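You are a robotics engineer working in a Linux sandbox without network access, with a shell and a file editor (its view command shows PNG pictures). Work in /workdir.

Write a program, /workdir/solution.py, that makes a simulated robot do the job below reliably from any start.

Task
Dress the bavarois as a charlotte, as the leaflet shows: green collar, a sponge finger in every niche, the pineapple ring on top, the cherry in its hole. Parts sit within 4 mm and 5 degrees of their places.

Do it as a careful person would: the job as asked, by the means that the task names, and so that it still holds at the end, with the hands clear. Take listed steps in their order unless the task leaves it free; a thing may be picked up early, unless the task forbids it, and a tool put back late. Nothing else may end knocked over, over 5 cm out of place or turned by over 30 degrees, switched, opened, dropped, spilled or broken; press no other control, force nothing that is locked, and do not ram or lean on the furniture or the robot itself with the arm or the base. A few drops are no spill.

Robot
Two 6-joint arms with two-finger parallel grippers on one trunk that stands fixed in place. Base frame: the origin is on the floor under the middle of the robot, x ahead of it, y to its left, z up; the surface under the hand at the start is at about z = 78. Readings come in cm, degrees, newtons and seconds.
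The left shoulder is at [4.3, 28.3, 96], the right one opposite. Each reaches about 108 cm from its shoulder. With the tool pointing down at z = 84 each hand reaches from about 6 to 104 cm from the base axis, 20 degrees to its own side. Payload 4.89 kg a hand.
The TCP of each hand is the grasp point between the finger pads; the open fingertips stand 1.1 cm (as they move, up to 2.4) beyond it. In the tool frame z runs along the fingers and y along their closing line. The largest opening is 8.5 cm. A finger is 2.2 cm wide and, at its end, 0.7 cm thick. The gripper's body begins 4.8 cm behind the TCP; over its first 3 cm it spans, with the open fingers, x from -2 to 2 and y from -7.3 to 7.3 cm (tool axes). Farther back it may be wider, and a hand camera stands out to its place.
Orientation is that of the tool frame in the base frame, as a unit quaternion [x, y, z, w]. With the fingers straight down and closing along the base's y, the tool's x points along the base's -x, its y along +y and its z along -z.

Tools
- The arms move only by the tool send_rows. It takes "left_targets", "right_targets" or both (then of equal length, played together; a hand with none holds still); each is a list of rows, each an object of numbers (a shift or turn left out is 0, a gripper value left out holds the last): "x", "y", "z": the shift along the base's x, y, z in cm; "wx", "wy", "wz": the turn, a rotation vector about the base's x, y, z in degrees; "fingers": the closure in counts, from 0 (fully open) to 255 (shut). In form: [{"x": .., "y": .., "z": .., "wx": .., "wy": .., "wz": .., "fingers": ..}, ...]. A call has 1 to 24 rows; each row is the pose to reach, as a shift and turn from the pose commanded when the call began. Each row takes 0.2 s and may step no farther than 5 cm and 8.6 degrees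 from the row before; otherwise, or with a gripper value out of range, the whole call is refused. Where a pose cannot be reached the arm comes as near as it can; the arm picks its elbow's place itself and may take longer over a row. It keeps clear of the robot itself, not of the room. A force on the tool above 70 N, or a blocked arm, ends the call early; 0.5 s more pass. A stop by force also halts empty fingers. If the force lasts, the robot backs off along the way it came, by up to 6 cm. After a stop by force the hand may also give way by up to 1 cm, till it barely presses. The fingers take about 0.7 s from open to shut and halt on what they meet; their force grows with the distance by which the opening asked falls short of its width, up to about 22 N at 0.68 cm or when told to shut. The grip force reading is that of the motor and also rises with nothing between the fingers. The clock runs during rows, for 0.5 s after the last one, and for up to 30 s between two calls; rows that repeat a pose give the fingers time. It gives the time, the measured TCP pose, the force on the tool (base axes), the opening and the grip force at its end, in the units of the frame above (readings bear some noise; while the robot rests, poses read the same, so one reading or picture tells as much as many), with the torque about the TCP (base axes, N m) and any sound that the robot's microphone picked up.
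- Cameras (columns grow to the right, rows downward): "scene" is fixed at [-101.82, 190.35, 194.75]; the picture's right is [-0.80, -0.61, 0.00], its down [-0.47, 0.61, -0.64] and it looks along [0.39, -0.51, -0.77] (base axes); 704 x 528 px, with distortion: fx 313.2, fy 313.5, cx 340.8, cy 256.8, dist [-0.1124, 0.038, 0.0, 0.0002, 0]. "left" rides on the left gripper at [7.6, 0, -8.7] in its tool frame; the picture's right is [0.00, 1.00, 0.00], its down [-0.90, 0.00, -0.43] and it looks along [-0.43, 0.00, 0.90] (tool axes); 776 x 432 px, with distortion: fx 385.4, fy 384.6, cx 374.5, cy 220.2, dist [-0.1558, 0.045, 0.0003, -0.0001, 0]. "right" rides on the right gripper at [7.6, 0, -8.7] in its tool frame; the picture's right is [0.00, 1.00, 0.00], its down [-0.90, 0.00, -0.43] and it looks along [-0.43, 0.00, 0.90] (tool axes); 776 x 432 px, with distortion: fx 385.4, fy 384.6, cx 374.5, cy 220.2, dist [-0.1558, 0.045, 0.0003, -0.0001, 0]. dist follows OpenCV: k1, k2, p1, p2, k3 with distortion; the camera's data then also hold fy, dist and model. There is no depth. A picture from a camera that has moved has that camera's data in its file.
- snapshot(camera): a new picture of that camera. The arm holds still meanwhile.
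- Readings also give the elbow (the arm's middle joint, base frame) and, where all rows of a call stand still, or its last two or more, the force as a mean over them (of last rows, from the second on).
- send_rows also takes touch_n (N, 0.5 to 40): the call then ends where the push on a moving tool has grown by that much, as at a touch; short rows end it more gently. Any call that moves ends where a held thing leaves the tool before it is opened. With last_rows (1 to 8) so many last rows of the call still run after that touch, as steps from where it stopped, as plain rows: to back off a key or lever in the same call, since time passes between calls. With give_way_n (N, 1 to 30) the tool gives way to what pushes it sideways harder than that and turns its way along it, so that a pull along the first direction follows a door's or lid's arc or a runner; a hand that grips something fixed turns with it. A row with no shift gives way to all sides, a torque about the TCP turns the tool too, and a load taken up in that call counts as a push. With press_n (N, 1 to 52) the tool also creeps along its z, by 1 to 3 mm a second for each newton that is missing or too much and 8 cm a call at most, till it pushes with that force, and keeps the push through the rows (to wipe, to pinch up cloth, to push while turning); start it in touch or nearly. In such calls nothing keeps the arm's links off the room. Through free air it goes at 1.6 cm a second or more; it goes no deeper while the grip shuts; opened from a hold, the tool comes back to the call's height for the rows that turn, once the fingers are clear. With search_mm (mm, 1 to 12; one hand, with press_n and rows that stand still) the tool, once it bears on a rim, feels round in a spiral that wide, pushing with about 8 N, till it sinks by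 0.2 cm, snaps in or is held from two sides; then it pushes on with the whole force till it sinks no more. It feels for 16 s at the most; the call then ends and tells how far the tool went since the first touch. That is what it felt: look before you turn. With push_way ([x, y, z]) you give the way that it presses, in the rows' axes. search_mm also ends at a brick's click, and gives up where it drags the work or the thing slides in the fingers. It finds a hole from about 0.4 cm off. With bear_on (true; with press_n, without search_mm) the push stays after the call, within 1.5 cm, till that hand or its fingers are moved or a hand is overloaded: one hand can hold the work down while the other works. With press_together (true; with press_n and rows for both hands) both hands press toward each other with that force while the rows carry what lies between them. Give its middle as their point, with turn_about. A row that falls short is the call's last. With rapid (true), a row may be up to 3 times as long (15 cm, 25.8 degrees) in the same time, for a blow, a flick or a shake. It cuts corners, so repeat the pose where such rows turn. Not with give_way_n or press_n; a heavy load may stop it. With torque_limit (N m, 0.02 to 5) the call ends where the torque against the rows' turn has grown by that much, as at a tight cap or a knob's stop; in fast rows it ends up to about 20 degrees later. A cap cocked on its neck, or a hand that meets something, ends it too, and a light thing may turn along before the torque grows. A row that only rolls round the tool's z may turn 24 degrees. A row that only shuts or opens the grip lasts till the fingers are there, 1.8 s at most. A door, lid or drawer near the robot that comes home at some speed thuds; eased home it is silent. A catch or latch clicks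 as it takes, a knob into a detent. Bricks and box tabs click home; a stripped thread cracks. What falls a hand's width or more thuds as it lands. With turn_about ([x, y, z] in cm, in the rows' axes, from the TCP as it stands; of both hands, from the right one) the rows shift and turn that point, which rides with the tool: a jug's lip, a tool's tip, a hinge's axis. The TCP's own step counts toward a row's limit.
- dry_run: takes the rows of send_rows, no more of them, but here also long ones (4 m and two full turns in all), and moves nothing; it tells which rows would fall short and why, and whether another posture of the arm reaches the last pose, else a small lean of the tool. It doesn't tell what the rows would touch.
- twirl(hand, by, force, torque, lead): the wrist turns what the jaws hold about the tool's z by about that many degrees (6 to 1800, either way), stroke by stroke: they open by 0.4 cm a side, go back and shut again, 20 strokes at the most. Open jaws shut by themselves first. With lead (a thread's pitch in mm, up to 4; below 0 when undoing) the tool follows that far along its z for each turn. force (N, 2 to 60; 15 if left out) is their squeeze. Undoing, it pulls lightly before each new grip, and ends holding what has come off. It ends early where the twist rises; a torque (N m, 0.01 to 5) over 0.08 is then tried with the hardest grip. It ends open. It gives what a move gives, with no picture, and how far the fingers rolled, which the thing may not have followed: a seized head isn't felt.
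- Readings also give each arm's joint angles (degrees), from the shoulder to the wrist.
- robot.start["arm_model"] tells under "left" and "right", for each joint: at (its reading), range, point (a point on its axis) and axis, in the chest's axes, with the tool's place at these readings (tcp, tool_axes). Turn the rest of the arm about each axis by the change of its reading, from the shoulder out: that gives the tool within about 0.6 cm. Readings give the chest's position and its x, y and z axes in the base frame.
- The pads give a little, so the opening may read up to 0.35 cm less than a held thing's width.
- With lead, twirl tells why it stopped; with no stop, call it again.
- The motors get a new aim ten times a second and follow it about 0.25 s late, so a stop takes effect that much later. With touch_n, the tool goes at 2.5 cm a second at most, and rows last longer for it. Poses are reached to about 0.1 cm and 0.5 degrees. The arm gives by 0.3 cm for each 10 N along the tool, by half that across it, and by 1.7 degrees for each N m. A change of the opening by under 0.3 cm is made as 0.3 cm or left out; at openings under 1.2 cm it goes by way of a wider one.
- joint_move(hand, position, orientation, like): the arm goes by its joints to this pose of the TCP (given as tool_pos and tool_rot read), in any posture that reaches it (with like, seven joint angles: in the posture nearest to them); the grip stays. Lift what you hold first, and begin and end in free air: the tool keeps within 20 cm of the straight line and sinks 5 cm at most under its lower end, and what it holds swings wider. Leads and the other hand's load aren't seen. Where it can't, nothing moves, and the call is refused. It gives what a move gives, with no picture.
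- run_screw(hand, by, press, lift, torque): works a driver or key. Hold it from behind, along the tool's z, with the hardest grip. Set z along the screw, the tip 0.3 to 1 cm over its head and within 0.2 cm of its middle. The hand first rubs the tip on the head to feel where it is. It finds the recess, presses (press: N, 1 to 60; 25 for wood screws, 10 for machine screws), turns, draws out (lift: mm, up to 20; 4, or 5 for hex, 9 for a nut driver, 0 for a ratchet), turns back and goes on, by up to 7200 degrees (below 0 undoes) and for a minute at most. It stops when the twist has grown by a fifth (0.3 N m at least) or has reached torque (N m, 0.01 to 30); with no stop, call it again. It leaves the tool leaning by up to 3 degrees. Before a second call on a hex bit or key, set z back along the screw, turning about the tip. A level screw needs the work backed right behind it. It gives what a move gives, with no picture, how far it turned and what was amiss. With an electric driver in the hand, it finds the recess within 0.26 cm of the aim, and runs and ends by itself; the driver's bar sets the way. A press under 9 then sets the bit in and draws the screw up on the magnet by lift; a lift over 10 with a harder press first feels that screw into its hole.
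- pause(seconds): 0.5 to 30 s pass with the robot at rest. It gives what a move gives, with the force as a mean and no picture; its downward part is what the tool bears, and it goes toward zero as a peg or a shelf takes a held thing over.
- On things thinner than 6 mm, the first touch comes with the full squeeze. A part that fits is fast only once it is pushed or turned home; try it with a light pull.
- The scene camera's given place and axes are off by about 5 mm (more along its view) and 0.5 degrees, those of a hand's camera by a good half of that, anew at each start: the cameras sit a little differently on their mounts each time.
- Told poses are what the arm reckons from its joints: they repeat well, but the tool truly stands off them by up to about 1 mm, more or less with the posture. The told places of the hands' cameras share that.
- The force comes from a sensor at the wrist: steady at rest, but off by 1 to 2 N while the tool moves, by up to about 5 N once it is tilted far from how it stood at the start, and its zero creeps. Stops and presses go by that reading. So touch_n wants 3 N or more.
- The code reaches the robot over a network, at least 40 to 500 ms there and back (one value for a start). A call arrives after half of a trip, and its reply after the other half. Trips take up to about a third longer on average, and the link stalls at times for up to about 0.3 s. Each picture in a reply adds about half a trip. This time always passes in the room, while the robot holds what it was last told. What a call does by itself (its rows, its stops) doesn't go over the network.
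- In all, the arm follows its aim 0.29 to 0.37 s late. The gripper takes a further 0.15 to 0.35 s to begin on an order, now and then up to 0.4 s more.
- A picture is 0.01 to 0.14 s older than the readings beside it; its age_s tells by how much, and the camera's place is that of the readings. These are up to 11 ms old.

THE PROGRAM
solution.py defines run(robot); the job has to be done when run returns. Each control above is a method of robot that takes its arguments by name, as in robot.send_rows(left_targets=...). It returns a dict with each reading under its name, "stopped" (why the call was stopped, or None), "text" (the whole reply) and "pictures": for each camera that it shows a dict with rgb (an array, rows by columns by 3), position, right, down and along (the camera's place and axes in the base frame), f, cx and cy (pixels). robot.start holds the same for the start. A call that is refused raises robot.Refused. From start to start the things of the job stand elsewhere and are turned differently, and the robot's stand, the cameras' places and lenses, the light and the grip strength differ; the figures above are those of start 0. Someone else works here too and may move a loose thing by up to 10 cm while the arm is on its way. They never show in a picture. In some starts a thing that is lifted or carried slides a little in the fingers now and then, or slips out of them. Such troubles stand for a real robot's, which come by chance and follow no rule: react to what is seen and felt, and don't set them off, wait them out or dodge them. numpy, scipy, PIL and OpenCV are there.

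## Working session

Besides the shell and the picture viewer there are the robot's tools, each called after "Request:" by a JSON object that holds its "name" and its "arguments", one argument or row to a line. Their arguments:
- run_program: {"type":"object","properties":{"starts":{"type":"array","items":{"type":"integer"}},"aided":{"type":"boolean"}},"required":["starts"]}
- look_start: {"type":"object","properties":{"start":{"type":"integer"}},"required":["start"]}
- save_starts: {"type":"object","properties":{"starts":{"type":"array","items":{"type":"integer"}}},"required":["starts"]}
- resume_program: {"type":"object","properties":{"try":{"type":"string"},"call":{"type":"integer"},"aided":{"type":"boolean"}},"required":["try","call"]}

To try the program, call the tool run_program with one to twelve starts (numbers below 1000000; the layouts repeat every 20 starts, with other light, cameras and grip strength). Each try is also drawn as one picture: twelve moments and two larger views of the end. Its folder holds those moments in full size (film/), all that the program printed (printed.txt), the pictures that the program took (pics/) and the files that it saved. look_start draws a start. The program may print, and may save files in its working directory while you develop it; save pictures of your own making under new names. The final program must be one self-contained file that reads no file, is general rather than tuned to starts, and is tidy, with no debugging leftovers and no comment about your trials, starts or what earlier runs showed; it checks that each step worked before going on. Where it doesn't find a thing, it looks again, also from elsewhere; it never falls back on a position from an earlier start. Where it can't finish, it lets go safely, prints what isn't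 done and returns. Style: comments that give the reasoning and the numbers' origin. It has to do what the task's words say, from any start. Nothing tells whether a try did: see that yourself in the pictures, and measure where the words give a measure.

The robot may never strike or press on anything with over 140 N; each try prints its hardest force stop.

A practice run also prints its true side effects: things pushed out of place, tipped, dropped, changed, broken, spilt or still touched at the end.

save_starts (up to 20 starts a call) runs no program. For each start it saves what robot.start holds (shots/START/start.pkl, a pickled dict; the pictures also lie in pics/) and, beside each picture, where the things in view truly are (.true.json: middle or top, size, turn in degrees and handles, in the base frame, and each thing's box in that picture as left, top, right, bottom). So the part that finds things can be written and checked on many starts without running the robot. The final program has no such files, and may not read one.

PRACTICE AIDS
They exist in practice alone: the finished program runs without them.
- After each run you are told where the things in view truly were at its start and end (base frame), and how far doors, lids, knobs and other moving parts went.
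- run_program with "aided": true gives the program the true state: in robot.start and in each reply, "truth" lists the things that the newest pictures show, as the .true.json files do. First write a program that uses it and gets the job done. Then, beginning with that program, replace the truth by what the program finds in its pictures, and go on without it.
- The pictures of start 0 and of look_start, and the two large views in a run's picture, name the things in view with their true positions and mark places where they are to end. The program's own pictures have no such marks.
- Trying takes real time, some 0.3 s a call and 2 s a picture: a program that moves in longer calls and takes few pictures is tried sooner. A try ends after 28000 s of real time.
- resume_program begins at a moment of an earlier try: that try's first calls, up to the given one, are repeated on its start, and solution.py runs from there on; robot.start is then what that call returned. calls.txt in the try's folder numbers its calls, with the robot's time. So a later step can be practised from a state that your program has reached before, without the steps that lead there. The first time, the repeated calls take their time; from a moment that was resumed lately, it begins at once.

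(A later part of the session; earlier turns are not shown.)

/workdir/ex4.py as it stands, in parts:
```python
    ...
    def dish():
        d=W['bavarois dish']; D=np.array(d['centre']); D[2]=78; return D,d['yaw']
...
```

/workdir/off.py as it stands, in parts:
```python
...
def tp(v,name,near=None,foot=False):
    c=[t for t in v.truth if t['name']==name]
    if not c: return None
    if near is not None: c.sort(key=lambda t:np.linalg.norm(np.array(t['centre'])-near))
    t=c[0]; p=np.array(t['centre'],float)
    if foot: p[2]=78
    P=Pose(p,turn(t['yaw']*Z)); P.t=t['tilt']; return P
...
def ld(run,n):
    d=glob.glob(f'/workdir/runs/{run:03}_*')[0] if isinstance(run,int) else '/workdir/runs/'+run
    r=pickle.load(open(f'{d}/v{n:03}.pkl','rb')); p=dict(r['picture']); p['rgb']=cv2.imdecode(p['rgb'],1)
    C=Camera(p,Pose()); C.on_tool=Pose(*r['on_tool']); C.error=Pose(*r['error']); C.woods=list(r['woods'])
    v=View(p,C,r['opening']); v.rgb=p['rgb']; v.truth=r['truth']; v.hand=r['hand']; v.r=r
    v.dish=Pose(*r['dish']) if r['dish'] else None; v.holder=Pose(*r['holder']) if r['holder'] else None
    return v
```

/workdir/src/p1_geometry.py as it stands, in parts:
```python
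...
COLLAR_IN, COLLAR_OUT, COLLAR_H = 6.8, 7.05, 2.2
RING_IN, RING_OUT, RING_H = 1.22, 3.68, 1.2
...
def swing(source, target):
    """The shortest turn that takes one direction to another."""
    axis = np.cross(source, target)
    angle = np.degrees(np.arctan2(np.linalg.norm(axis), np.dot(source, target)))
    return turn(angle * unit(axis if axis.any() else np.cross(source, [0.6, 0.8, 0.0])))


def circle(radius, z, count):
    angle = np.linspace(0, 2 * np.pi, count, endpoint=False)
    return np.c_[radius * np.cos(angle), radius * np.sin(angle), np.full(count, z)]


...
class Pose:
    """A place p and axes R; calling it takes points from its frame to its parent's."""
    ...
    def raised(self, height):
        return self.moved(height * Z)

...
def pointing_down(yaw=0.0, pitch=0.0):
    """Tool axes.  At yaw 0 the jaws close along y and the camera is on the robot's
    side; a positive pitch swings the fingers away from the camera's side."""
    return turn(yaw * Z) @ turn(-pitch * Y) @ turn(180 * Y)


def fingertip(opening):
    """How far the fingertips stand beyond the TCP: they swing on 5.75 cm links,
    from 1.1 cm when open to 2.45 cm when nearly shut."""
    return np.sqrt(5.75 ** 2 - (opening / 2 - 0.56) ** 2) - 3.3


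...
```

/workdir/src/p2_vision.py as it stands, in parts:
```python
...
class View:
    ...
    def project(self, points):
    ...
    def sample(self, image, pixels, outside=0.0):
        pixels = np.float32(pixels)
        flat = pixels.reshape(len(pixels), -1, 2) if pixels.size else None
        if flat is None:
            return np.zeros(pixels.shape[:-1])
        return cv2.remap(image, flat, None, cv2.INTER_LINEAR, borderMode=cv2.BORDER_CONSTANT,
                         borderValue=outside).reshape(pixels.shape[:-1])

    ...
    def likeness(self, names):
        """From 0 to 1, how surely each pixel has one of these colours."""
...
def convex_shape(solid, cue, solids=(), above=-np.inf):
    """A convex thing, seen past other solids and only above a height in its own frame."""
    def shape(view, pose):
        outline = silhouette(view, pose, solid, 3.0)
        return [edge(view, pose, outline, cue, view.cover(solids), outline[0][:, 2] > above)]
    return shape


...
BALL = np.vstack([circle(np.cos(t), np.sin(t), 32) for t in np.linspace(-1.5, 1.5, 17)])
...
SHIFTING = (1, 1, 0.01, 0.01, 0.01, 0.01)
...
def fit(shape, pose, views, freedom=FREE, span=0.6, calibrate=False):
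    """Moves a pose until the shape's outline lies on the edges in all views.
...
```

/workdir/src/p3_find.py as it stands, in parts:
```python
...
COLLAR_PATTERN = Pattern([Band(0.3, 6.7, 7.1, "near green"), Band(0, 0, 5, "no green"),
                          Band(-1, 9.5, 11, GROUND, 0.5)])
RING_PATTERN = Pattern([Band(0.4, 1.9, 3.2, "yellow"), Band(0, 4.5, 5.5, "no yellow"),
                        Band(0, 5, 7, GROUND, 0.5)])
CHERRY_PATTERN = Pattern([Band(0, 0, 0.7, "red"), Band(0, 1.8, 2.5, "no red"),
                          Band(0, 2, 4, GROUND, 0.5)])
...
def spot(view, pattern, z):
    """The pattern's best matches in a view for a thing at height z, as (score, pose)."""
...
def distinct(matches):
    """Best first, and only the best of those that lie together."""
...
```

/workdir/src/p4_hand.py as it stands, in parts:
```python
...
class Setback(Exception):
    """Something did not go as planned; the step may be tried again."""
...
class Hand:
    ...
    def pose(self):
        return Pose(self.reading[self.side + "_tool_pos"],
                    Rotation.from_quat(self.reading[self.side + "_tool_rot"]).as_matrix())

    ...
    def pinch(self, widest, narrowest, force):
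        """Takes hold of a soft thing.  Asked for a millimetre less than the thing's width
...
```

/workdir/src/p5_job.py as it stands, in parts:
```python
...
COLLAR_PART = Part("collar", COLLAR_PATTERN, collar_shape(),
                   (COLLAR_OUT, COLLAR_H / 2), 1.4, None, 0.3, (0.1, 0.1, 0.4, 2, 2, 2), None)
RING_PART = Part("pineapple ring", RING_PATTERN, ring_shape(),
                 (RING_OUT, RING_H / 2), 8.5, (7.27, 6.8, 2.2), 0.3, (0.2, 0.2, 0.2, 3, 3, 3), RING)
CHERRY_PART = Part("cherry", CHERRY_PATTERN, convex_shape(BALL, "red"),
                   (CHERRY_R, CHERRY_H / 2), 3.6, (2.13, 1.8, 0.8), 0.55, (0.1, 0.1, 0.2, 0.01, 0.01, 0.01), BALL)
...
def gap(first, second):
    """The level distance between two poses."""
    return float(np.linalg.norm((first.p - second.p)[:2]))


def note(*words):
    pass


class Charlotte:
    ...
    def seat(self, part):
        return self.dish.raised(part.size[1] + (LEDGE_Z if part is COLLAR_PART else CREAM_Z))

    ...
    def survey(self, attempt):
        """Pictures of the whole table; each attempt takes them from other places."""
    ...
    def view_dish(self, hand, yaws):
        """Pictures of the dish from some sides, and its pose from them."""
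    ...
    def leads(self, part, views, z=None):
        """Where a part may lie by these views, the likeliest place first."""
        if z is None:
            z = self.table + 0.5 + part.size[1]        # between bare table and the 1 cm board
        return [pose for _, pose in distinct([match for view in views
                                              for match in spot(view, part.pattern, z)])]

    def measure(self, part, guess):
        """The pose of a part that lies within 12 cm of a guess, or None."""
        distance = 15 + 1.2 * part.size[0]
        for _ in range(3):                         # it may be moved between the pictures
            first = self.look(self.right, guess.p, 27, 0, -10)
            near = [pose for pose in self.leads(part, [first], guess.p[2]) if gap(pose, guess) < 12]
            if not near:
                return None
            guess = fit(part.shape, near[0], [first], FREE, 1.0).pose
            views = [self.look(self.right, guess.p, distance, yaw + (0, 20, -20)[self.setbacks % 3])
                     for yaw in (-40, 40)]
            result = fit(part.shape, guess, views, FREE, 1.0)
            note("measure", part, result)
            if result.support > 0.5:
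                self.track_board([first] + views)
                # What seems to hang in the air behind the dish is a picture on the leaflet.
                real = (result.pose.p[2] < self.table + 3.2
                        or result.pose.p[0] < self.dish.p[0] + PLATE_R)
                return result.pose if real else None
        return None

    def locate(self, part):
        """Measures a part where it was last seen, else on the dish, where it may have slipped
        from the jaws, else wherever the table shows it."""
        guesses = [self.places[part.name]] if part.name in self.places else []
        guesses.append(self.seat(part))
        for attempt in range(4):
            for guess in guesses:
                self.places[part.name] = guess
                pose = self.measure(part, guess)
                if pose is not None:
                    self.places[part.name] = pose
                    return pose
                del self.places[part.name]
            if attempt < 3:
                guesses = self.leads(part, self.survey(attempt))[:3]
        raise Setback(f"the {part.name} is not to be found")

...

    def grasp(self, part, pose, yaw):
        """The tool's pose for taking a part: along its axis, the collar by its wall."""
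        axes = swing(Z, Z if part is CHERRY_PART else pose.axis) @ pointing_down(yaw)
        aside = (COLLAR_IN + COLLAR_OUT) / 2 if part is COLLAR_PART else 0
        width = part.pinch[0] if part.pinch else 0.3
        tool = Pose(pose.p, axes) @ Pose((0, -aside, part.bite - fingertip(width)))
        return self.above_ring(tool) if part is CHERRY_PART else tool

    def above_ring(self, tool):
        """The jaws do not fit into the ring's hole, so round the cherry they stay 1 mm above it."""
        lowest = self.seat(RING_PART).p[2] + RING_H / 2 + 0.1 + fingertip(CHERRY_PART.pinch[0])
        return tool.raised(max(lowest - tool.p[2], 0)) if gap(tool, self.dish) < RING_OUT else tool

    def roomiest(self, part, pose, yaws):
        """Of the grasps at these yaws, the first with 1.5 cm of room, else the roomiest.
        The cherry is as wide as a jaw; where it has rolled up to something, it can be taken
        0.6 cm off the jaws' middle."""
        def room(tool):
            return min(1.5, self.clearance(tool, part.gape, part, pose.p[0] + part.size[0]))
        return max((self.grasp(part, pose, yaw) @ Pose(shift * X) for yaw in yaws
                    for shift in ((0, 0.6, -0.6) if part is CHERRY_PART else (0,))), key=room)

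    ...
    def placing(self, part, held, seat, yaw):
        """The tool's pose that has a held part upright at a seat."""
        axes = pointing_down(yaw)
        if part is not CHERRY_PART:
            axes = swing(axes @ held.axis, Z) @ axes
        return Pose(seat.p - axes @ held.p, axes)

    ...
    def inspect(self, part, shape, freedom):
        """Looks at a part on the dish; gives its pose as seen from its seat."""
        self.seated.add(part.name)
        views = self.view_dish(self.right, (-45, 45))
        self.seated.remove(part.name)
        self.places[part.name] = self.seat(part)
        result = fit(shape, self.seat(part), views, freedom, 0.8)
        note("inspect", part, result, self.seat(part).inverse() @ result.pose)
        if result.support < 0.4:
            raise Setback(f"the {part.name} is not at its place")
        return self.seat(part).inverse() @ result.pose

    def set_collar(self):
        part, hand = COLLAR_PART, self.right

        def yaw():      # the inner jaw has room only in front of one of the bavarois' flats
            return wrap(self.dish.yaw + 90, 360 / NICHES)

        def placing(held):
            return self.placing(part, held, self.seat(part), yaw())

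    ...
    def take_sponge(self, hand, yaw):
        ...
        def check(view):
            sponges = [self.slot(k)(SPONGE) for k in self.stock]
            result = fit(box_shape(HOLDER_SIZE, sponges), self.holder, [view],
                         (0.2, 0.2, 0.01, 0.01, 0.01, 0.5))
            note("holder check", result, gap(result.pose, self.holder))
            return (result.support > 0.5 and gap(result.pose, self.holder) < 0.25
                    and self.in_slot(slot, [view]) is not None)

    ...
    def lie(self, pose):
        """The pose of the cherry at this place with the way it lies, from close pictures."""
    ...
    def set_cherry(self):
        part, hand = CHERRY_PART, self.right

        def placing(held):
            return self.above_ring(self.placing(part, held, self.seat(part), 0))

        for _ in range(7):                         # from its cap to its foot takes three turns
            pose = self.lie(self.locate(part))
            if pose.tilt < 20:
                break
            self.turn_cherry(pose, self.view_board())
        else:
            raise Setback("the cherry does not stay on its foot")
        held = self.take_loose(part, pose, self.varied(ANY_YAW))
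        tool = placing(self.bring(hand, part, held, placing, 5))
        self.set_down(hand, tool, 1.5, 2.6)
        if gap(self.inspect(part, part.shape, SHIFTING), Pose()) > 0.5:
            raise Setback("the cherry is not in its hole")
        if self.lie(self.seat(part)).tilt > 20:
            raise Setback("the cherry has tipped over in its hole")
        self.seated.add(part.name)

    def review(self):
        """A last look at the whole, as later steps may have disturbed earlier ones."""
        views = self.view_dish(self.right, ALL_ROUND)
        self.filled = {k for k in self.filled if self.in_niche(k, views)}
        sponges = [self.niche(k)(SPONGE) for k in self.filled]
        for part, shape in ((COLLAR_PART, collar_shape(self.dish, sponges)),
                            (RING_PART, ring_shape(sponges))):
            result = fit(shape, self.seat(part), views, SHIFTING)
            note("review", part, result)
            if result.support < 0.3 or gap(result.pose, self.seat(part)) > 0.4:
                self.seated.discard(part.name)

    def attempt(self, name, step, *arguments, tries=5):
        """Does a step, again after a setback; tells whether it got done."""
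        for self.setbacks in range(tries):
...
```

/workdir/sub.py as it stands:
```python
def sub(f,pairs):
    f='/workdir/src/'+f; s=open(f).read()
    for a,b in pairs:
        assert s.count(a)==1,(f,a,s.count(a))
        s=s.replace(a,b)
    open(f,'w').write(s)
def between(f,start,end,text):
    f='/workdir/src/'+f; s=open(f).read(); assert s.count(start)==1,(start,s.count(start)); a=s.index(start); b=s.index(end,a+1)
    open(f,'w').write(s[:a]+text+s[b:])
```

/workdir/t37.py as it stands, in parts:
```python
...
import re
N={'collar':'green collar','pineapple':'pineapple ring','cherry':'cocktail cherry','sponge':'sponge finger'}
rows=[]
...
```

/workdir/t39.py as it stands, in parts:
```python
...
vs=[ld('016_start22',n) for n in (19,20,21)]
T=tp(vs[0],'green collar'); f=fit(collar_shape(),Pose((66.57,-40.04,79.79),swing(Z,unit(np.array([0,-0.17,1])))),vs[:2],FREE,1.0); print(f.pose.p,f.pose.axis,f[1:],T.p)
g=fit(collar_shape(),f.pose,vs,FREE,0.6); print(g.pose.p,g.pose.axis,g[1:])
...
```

```bash
cd /workdir && python - <<'E'
import re,glob,numpy as np
out={}
for f in sorted(glob.glob('runs/01[46]_*/log.txt')):
    for l in open(f):
        m=re.search(r'#\d+ (inspect|review|measure|check|in hand|axis|track|holder check|holder|board|calibrate|slot) (?:\w+\(w .*?\) )?([a-z ]*)(?:\d+v? )?fit\(.* sup ([\d.]+) n (\d+)',l)
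        if m: out.setdefault((m.group(1),m.group(2).strip()),[]).append(float(m.group(3)))
for k,v in sorted(out.items()): print(k,len(v),np.round(np.sort(v)[:7],2),np.median(v))
E
grep -h " niche " runs/016_*/log.txt | awk '{print $6}' | sort -n | head -5 | xargs; grep -h "holder check" runs/016_*/log.txt | sed -E 's/.*\) ([0-9.]+)  \[err.*/\1/' | sort -rn | head -5 | xargs
```

```text
('axis', 'cherry') 49 [0.45 0.47 0.48 0.49 0.5  0.5  0.51] 0.62
('board', '') 42 [0.62 0.79 0.81 0.83 0.87 0.9  0.9 ] 0.97
('calibrate', '') 48 [0.01 0.04 0.9  0.92 0.93 0.94 0.95] 0.97
('check', 'cherry') 53 [0.71 0.72 0.72 0.75 0.76 0.77 0.77] 0.94
('check', 'collar') 56 [0.81 0.84 0.86 0.87 0.88 0.88 0.88] 0.985
('check', 'pineapple ring') 45 [0.   0.88 0.9  0.92 0.92 0.93 0.93] 0.99
('holder', '') 32 [1. 1. 1. 1. 1. 1. 1.] 1.0
('holder check', '') 220 [0.84 0.87 0.89 0.9  0.91 0.92 0.92] 1.0
('in hand', 'cherry') 20 [0.86 0.86 0.87 0.89 0.89 0.89 0.91] 0.95
('in hand', 'collar') 22 [0.98 0.99 0.99 0.99 1.   1.   1.  ] 1.0
('in hand', 'pineapple ring') 22 [0.4  0.93 0.93 0.94 0.94 0.95 0.95] 0.965
('in hand', 'sponge finger') 220 [0.51 0.6  0.6  0.61 0.64 0.64 0.64] 0.86
('inspect', 'cherry') 20 [0.44 0.47 0.49 0.49 0.51 0.54 0.54] 0.58
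('inspect', 'collar') 22 [0.88 0.89 0.92 0.93 0.95 0.96 0.96] 0.985
('inspect', 'pineapple ring') 22 [0.79 0.84 0.85 0.86 0.88 0.89 0.89] 0.91
('measure', 'cherry') 38 [0.21 0.52 0.52 0.65 0.67 0.7  0.72] 0.795
('measure', 'collar') 28 [0.64 0.65 0.65 0.67 0.68 0.69 0.7 ] 0.725
('measure', 'pineapple ring') 23 [0.82 0.83 0.83 0.84 0.88 0.89 0.89] 0.91
('review', 'collar') 22 [0.54 0.68 0.7  0.76 0.78 0.81 0.81] 0.83
('review', 'pineapple ring') 22 [0.55 0.55 0.57 0.58 0.59 0.59 0.59] 0.61
('slot', '') 540 [0. 0. 0. 0. 0. 0. 0.] 0.965
('track', '') 810 [0.92 0.93 0.93 0.93 0.93 0.93 0.93] 0.99
0.11 0.15 0.15 0.17 0.17
0.23 0.18 0.18 0.16 0.16
```

```bash
cd /workdir && python - <<'E'
import re,glob,numpy as np
for b in ('014','016'):
    H=[];C=[];D=[]
    for f in sorted(glob.glob(f'runs/{b}_*/log.txt')):
        for l in open(f):
            e=re.search(r'err \[(.*?)\]',l)
            if ' holder left' in l or ' holder right' in l: H.append(np.array(e.group(1).split(),float))
            if 'holder check' in l and e: C.append(float(re.search(r'\) ([\d.]+)  \[err',l).group(1)))
            if 'calibrate left' in l and e and 'sup 0.9' in l: D.append(np.array(e.group(1).split(),float))
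    print(b,'holder',np.round(np.mean(H,0),2),np.round(np.std(H,0),2),'dish(left)',np.round(np.mean(D,0),2),np.round(np.std(D,0),2),'check gap',np.percentile(C,[50,90,100]))
E
grep -H "measure cherry" runs/01[46]_*/log.txt | grep "sup 0.[0-5]" | cut -c1-190
cat > t41.py <<'E'
exec(open('off.py').read())
import re
sh=convex_shape(BALL,'red'); A=[];B=[]
for d in sorted(glob.glob('runs/01[46]_*')):
    run=os.path.basename(d)
    for key,out in (('inspect pineapple',A),('inspect cherry',B)):
        L=[l for l in open(d+'/log.txt') if key in l]
        if not L: continue
        n=int(re.search(r'#(\d+)',L[-1]).group(1)); vs=[ld(run,m) for m in (n-1,n)]; S=vs[-1].dish.raised(7.9)
        f=fit(sh,S,vs,SHIFTING,0.8); out.append((f.support,np.linalg.norm((f.pose.p-S.p)[:2]),min(np.mean(v.sample(v.likeness(['red']),v.project(S(circle(0.6,0.5,12))))) for v in vs)))
print(np.percentile(A,[0,50,100],axis=0)); print(np.percentile(B,[0,50,100],axis=0))
E
python t41.py
```

```text
014 holder [0.02 0.01] [0.11 0.08] dish(left) [-0.01  0.01] [0.09 0.08] check gap [0.05 0.09 0.21]
016 holder [-0.01 -0.01] [0.1  0.08] dish(left) [ 0.01 -0.01] [0.08 0.11] check gap [0.05  0.111 0.23 ]
runs/014_start69/log.txt: 779.4 #78 measure cherry fit([79.64  3.58 84.29] yaw 1.2 tilt 4.2 sup 0.52 n 28)  [err [ 5.14 22.98  5.29] yaw -68.0 tilt 104]
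runs/014_start69/log.txt: 840.0 #86 measure cherry fit([81.83  5.85 77.69] yaw 1.1 tilt 1.9 sup 0.21 n 18)  [err [ 7.33 25.25 -1.31] yaw -68.0 tilt 104]
runs/014_start69/log.txt: 857.1 #89 measure cherry fit([79.6   3.56 84.34] yaw -1.1 tilt 4.0 sup 0.52 n 28)  [err [ 5.1  22.96  5.34] yaw -68.0 tilt 104]
[[0.41 0.11 0.  ]
 [0.51 0.23 0.  ]
 [0.56 0.38 0.  ]]
[[0.37 0.04 0.83]
 [0.58 0.12 0.92]
 [0.78 0.22 0.92]]
```

```bash
cd /workdir && python - <<'E'
from sub import *
between('p5_job.py','    def grasp(self','    def roomiest','''    def grasp(self, part, pose, yaw):
        """The tool's pose for taking a part: along its axis, the collar by its wall."""
        axes = swing(Z, Z if part is CHERRY_PART else pose.axis) @ pointing_down(yaw)
        aside = (COLLAR_IN + COLLAR_OUT) / 2 if part is COLLAR_PART else 0
        width = part.pinch[0] if part.pinch else 0.3
        return Pose(pose.p, axes) @ Pose((0, -aside, part.bite - fingertip(width)))

''')
sub('p5_job.py',[
('''            return self.above_ring(self.placing(part, held, self.seat(part), 0))
''','''            # The jaws do not fit into the ring's hole, so they let go 1 mm above it.
            tool = self.placing(part, held, self.seat(part), 0)
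            lowest = self.seat(RING_PART).p[2] + RING_H / 2 + 0.1 + fingertip(part.pinch[0])
            return tool.raised(max(lowest - tool.p[2], 0))
'''),
('''        if gap(self.inspect(part, part.shape, SHIFTING), Pose()) > 0.5:
            raise Setback("the cherry is not in its hole")
        if self.lie(self.seat(part)).tilt > 20:
            raise Setback("the cherry has tipped over in its hole")
        self.seated.add(part.name)
''','''        self.places[part.name] = self.seat(part)
        if not self.in_hole(self.view_dish(hand, (-45, 45))):
            raise Setback("the cherry is not in its hole")
        self.seated.add(part.name)

    def in_hole(self, views):
        """Whether the cherry is in the ring's hole: its top then shows red from all sides."""
        top = self.seat(CHERRY_PART)(circle(0.6, 0.5, 12))
        note("hole", [float(np.mean(view.sample(view.likeness(["red"]), view.project(top)))) for view in views])
        return all(np.mean(view.sample(view.likeness(["red"]), view.project(top))) > 0.6
                   for view in views)
'''),
('''                self.seated.discard(part.name)
''','''                self.seated.discard(part.name)
        if not (self.in_hole(views) and self.lie(self.seat(CHERRY_PART)).tilt < 20):
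            self.seated.discard(CHERRY_PART.name)
'''),
('''            if result.support > 0.5:
                self.track_board''','''            if result.support > 0.4:
                self.track_board'''),
('guesses = self.leads(part, self.survey(attempt))[:3]','guesses = self.leads(part, self.survey(attempt))[:6]'),
('gap(result.pose, self.holder) < 0.25','gap(result.pose, self.holder) < 0.35'),
])
E
grep -h "#5 bearings" runs/014_start69/log.txt | cut -c1-250; cat > t42.py <<'E'
exec(open('off.py').read())
for d in sorted(glob.glob('runs/01[46]_*')):
    r=os.path.basename(d); vs=[ld(r,n) for n in range(1,6)]; out=[]
    for name,pat,h in (('green collar',COLLAR_PATTERN,1.1),('pineapple ring',RING_PATTERN,0.6),('cocktail cherry',CHERRY_PATTERN,1.0)):
        T=[t for t in (tp(v,name) for v in vs) if t is not None][0]
        L=distinct([m for v in vs for m in spot(v,pat,78.5+h)])
        good=[np.linalg.norm((p.p-T.p)[:2])<3 for s,p in L]
        i=good.index(True) if any(good) else -1
        out.append(f"{name[-6:]} rank {i}/{len(L)} {L[i][0]:.2f} vs {max([s for (s,p),g in zip(L,good) if not g],default=0):.2f}")
    print(r,' | '.join(out))
E
python t42.py
```

```text
  38.4 #5 bearings dish P([62.77 -1.23 78.01] ax [0. 0. 1.]) -90 holder P([58.66 22.62 78.01] ax [0. 0. 1.]) -91 collar [ 61.5  -38.    79.61] pineapple ring [48.55  4.7  79.11] cherry [84.6   5.4  79.51]
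014_start60 collar rank 0/1 0.99 vs 0.00 | e ring rank 0/2 0.98 vs 0.33 | cherry rank 0/6 0.86 vs 0.73
014_start63 collar rank 0/1 0.98 vs 0.00 | e ring rank 0/1 0.97 vs 0.00 | cherry rank 0/4 0.87 vs 0.70
014_start65 collar rank 0/1 0.98 vs 0.00 | e ring rank 0/2 0.96 vs 0.34 | cherry rank 0/6 0.90 vs 0.73
014_start67 collar rank 0/1 0.98 vs 0.00 | e ring rank 0/2 0.97 vs 0.30 | cherry rank 0/5 0.85 vs 0.73
014_start69 collar rank 0/1 0.98 vs 0.00 | e ring rank 0/1 0.95 vs 0.00 | cherry rank 1/7 0.71 vs 0.72
014_start70 collar rank 0/1 0.92 vs 0.00 | e ring rank 0/2 0.93 vs 0.31 | cherry rank 0/3 0.91 vs 0.73
014_start71 collar rank 0/1 0.99 vs 0.00 | e ring rank 0/2 0.97 vs 0.30 | cherry rank 0/5 0.86 vs 0.74
014_start73 collar rank 0/1 0.98 vs 0.00 | e ring rank 0/1 0.97 vs 0.00 | cherry rank 0/5 0.83 vs 0.73
014_start75 collar rank 0/1 0.90 vs 0.00 | e ring rank 0/2 0.96 vs 0.32 | cherry rank 0/5 0.80 vs 0.74
014_start76 collar rank 0/1 0.97 vs 0.00 | e ring rank 0/1 0.98 vs 0.00 | cherry rank 0/4 0.92 vs 0.74
014_start77 collar rank 0/1 0.98 vs 0.00 | e ring rank 0/1 0.93 vs 0.00 | cherry rank 0/3 0.87 vs 0.72
014_start79 collar rank 0/1 0.99 vs 0.00 | e ring rank 0/1 0.98 vs 0.00 | cherry rank 0/6 0.86 vs 0.72
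016_start22 collar rank 0/1 0.97 vs 0.00 | e ring rank 0/1 0.94 vs 0.00 | cherry rank 0/4 0.83 vs 0.73
016_start37 collar rank 0/1 0.98 vs 0.00 | e ring rank 0/1 0.93 vs 0.00 | cherry rank 0/5 0.89 vs 0.73
016_start41 collar rank 0/1 0.98 vs 0.00 | e ring rank 0/2 0.97 vs 0.31 | cherry rank 0/6 0.82 vs 0.71
016_start44 collar rank 0/1 0.97 vs 0.00 | e ring rank 0/1 0.97 vs 0.00 | cherry rank 0/7 0.85 vs 0.73
016_start46 collar rank 0/1 0.99 vs 0.00 | e ring rank 0/1 0.98 vs 0.00 | cherry rank 0/5 0.84 vs 0.70
016_start48 collar rank 0/1 0.99 vs 0.00 | e ring rank 0/2 0.97 vs 0.30 | cherry rank 0/7 0.84 vs 0.73
016_start52 collar rank 0/1 0.99 vs 0.00 | e ring rank 0/2 0.98 vs 0.31 | cherry rank 0/5 0.87 vs 0.74
016_start70 collar rank 0/1 0.92 vs 0.00 | e ring rank 0/2 0.93 vs 0.31 | cherry rank 0/3 0.91 vs 0.73
016_start74 collar rank 0/1 0.98 vs 0.00 | e ring rank 0/1 0.95 vs 0.00 | cherry rank 0/5 0.81 vs 0.74
016_start76 collar rank 0/1 0.97 vs 0.00 | e ring rank 0/1 0.98 vs 0.00 | cherry rank 0/4 0.92 vs 0.74
016_start78 collar rank 0/1 0.98 vs 0.00 | e ring rank 0/1 0.98 vs 0.00 | cherry rank 0/3 0.89 vs 0.72
016_start79 collar rank 0/1 0.99 vs 0.00 | e ring rank 0/1 0.98 vs 0.00 | cherry rank 0/6 0.86 vs 0.73
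```

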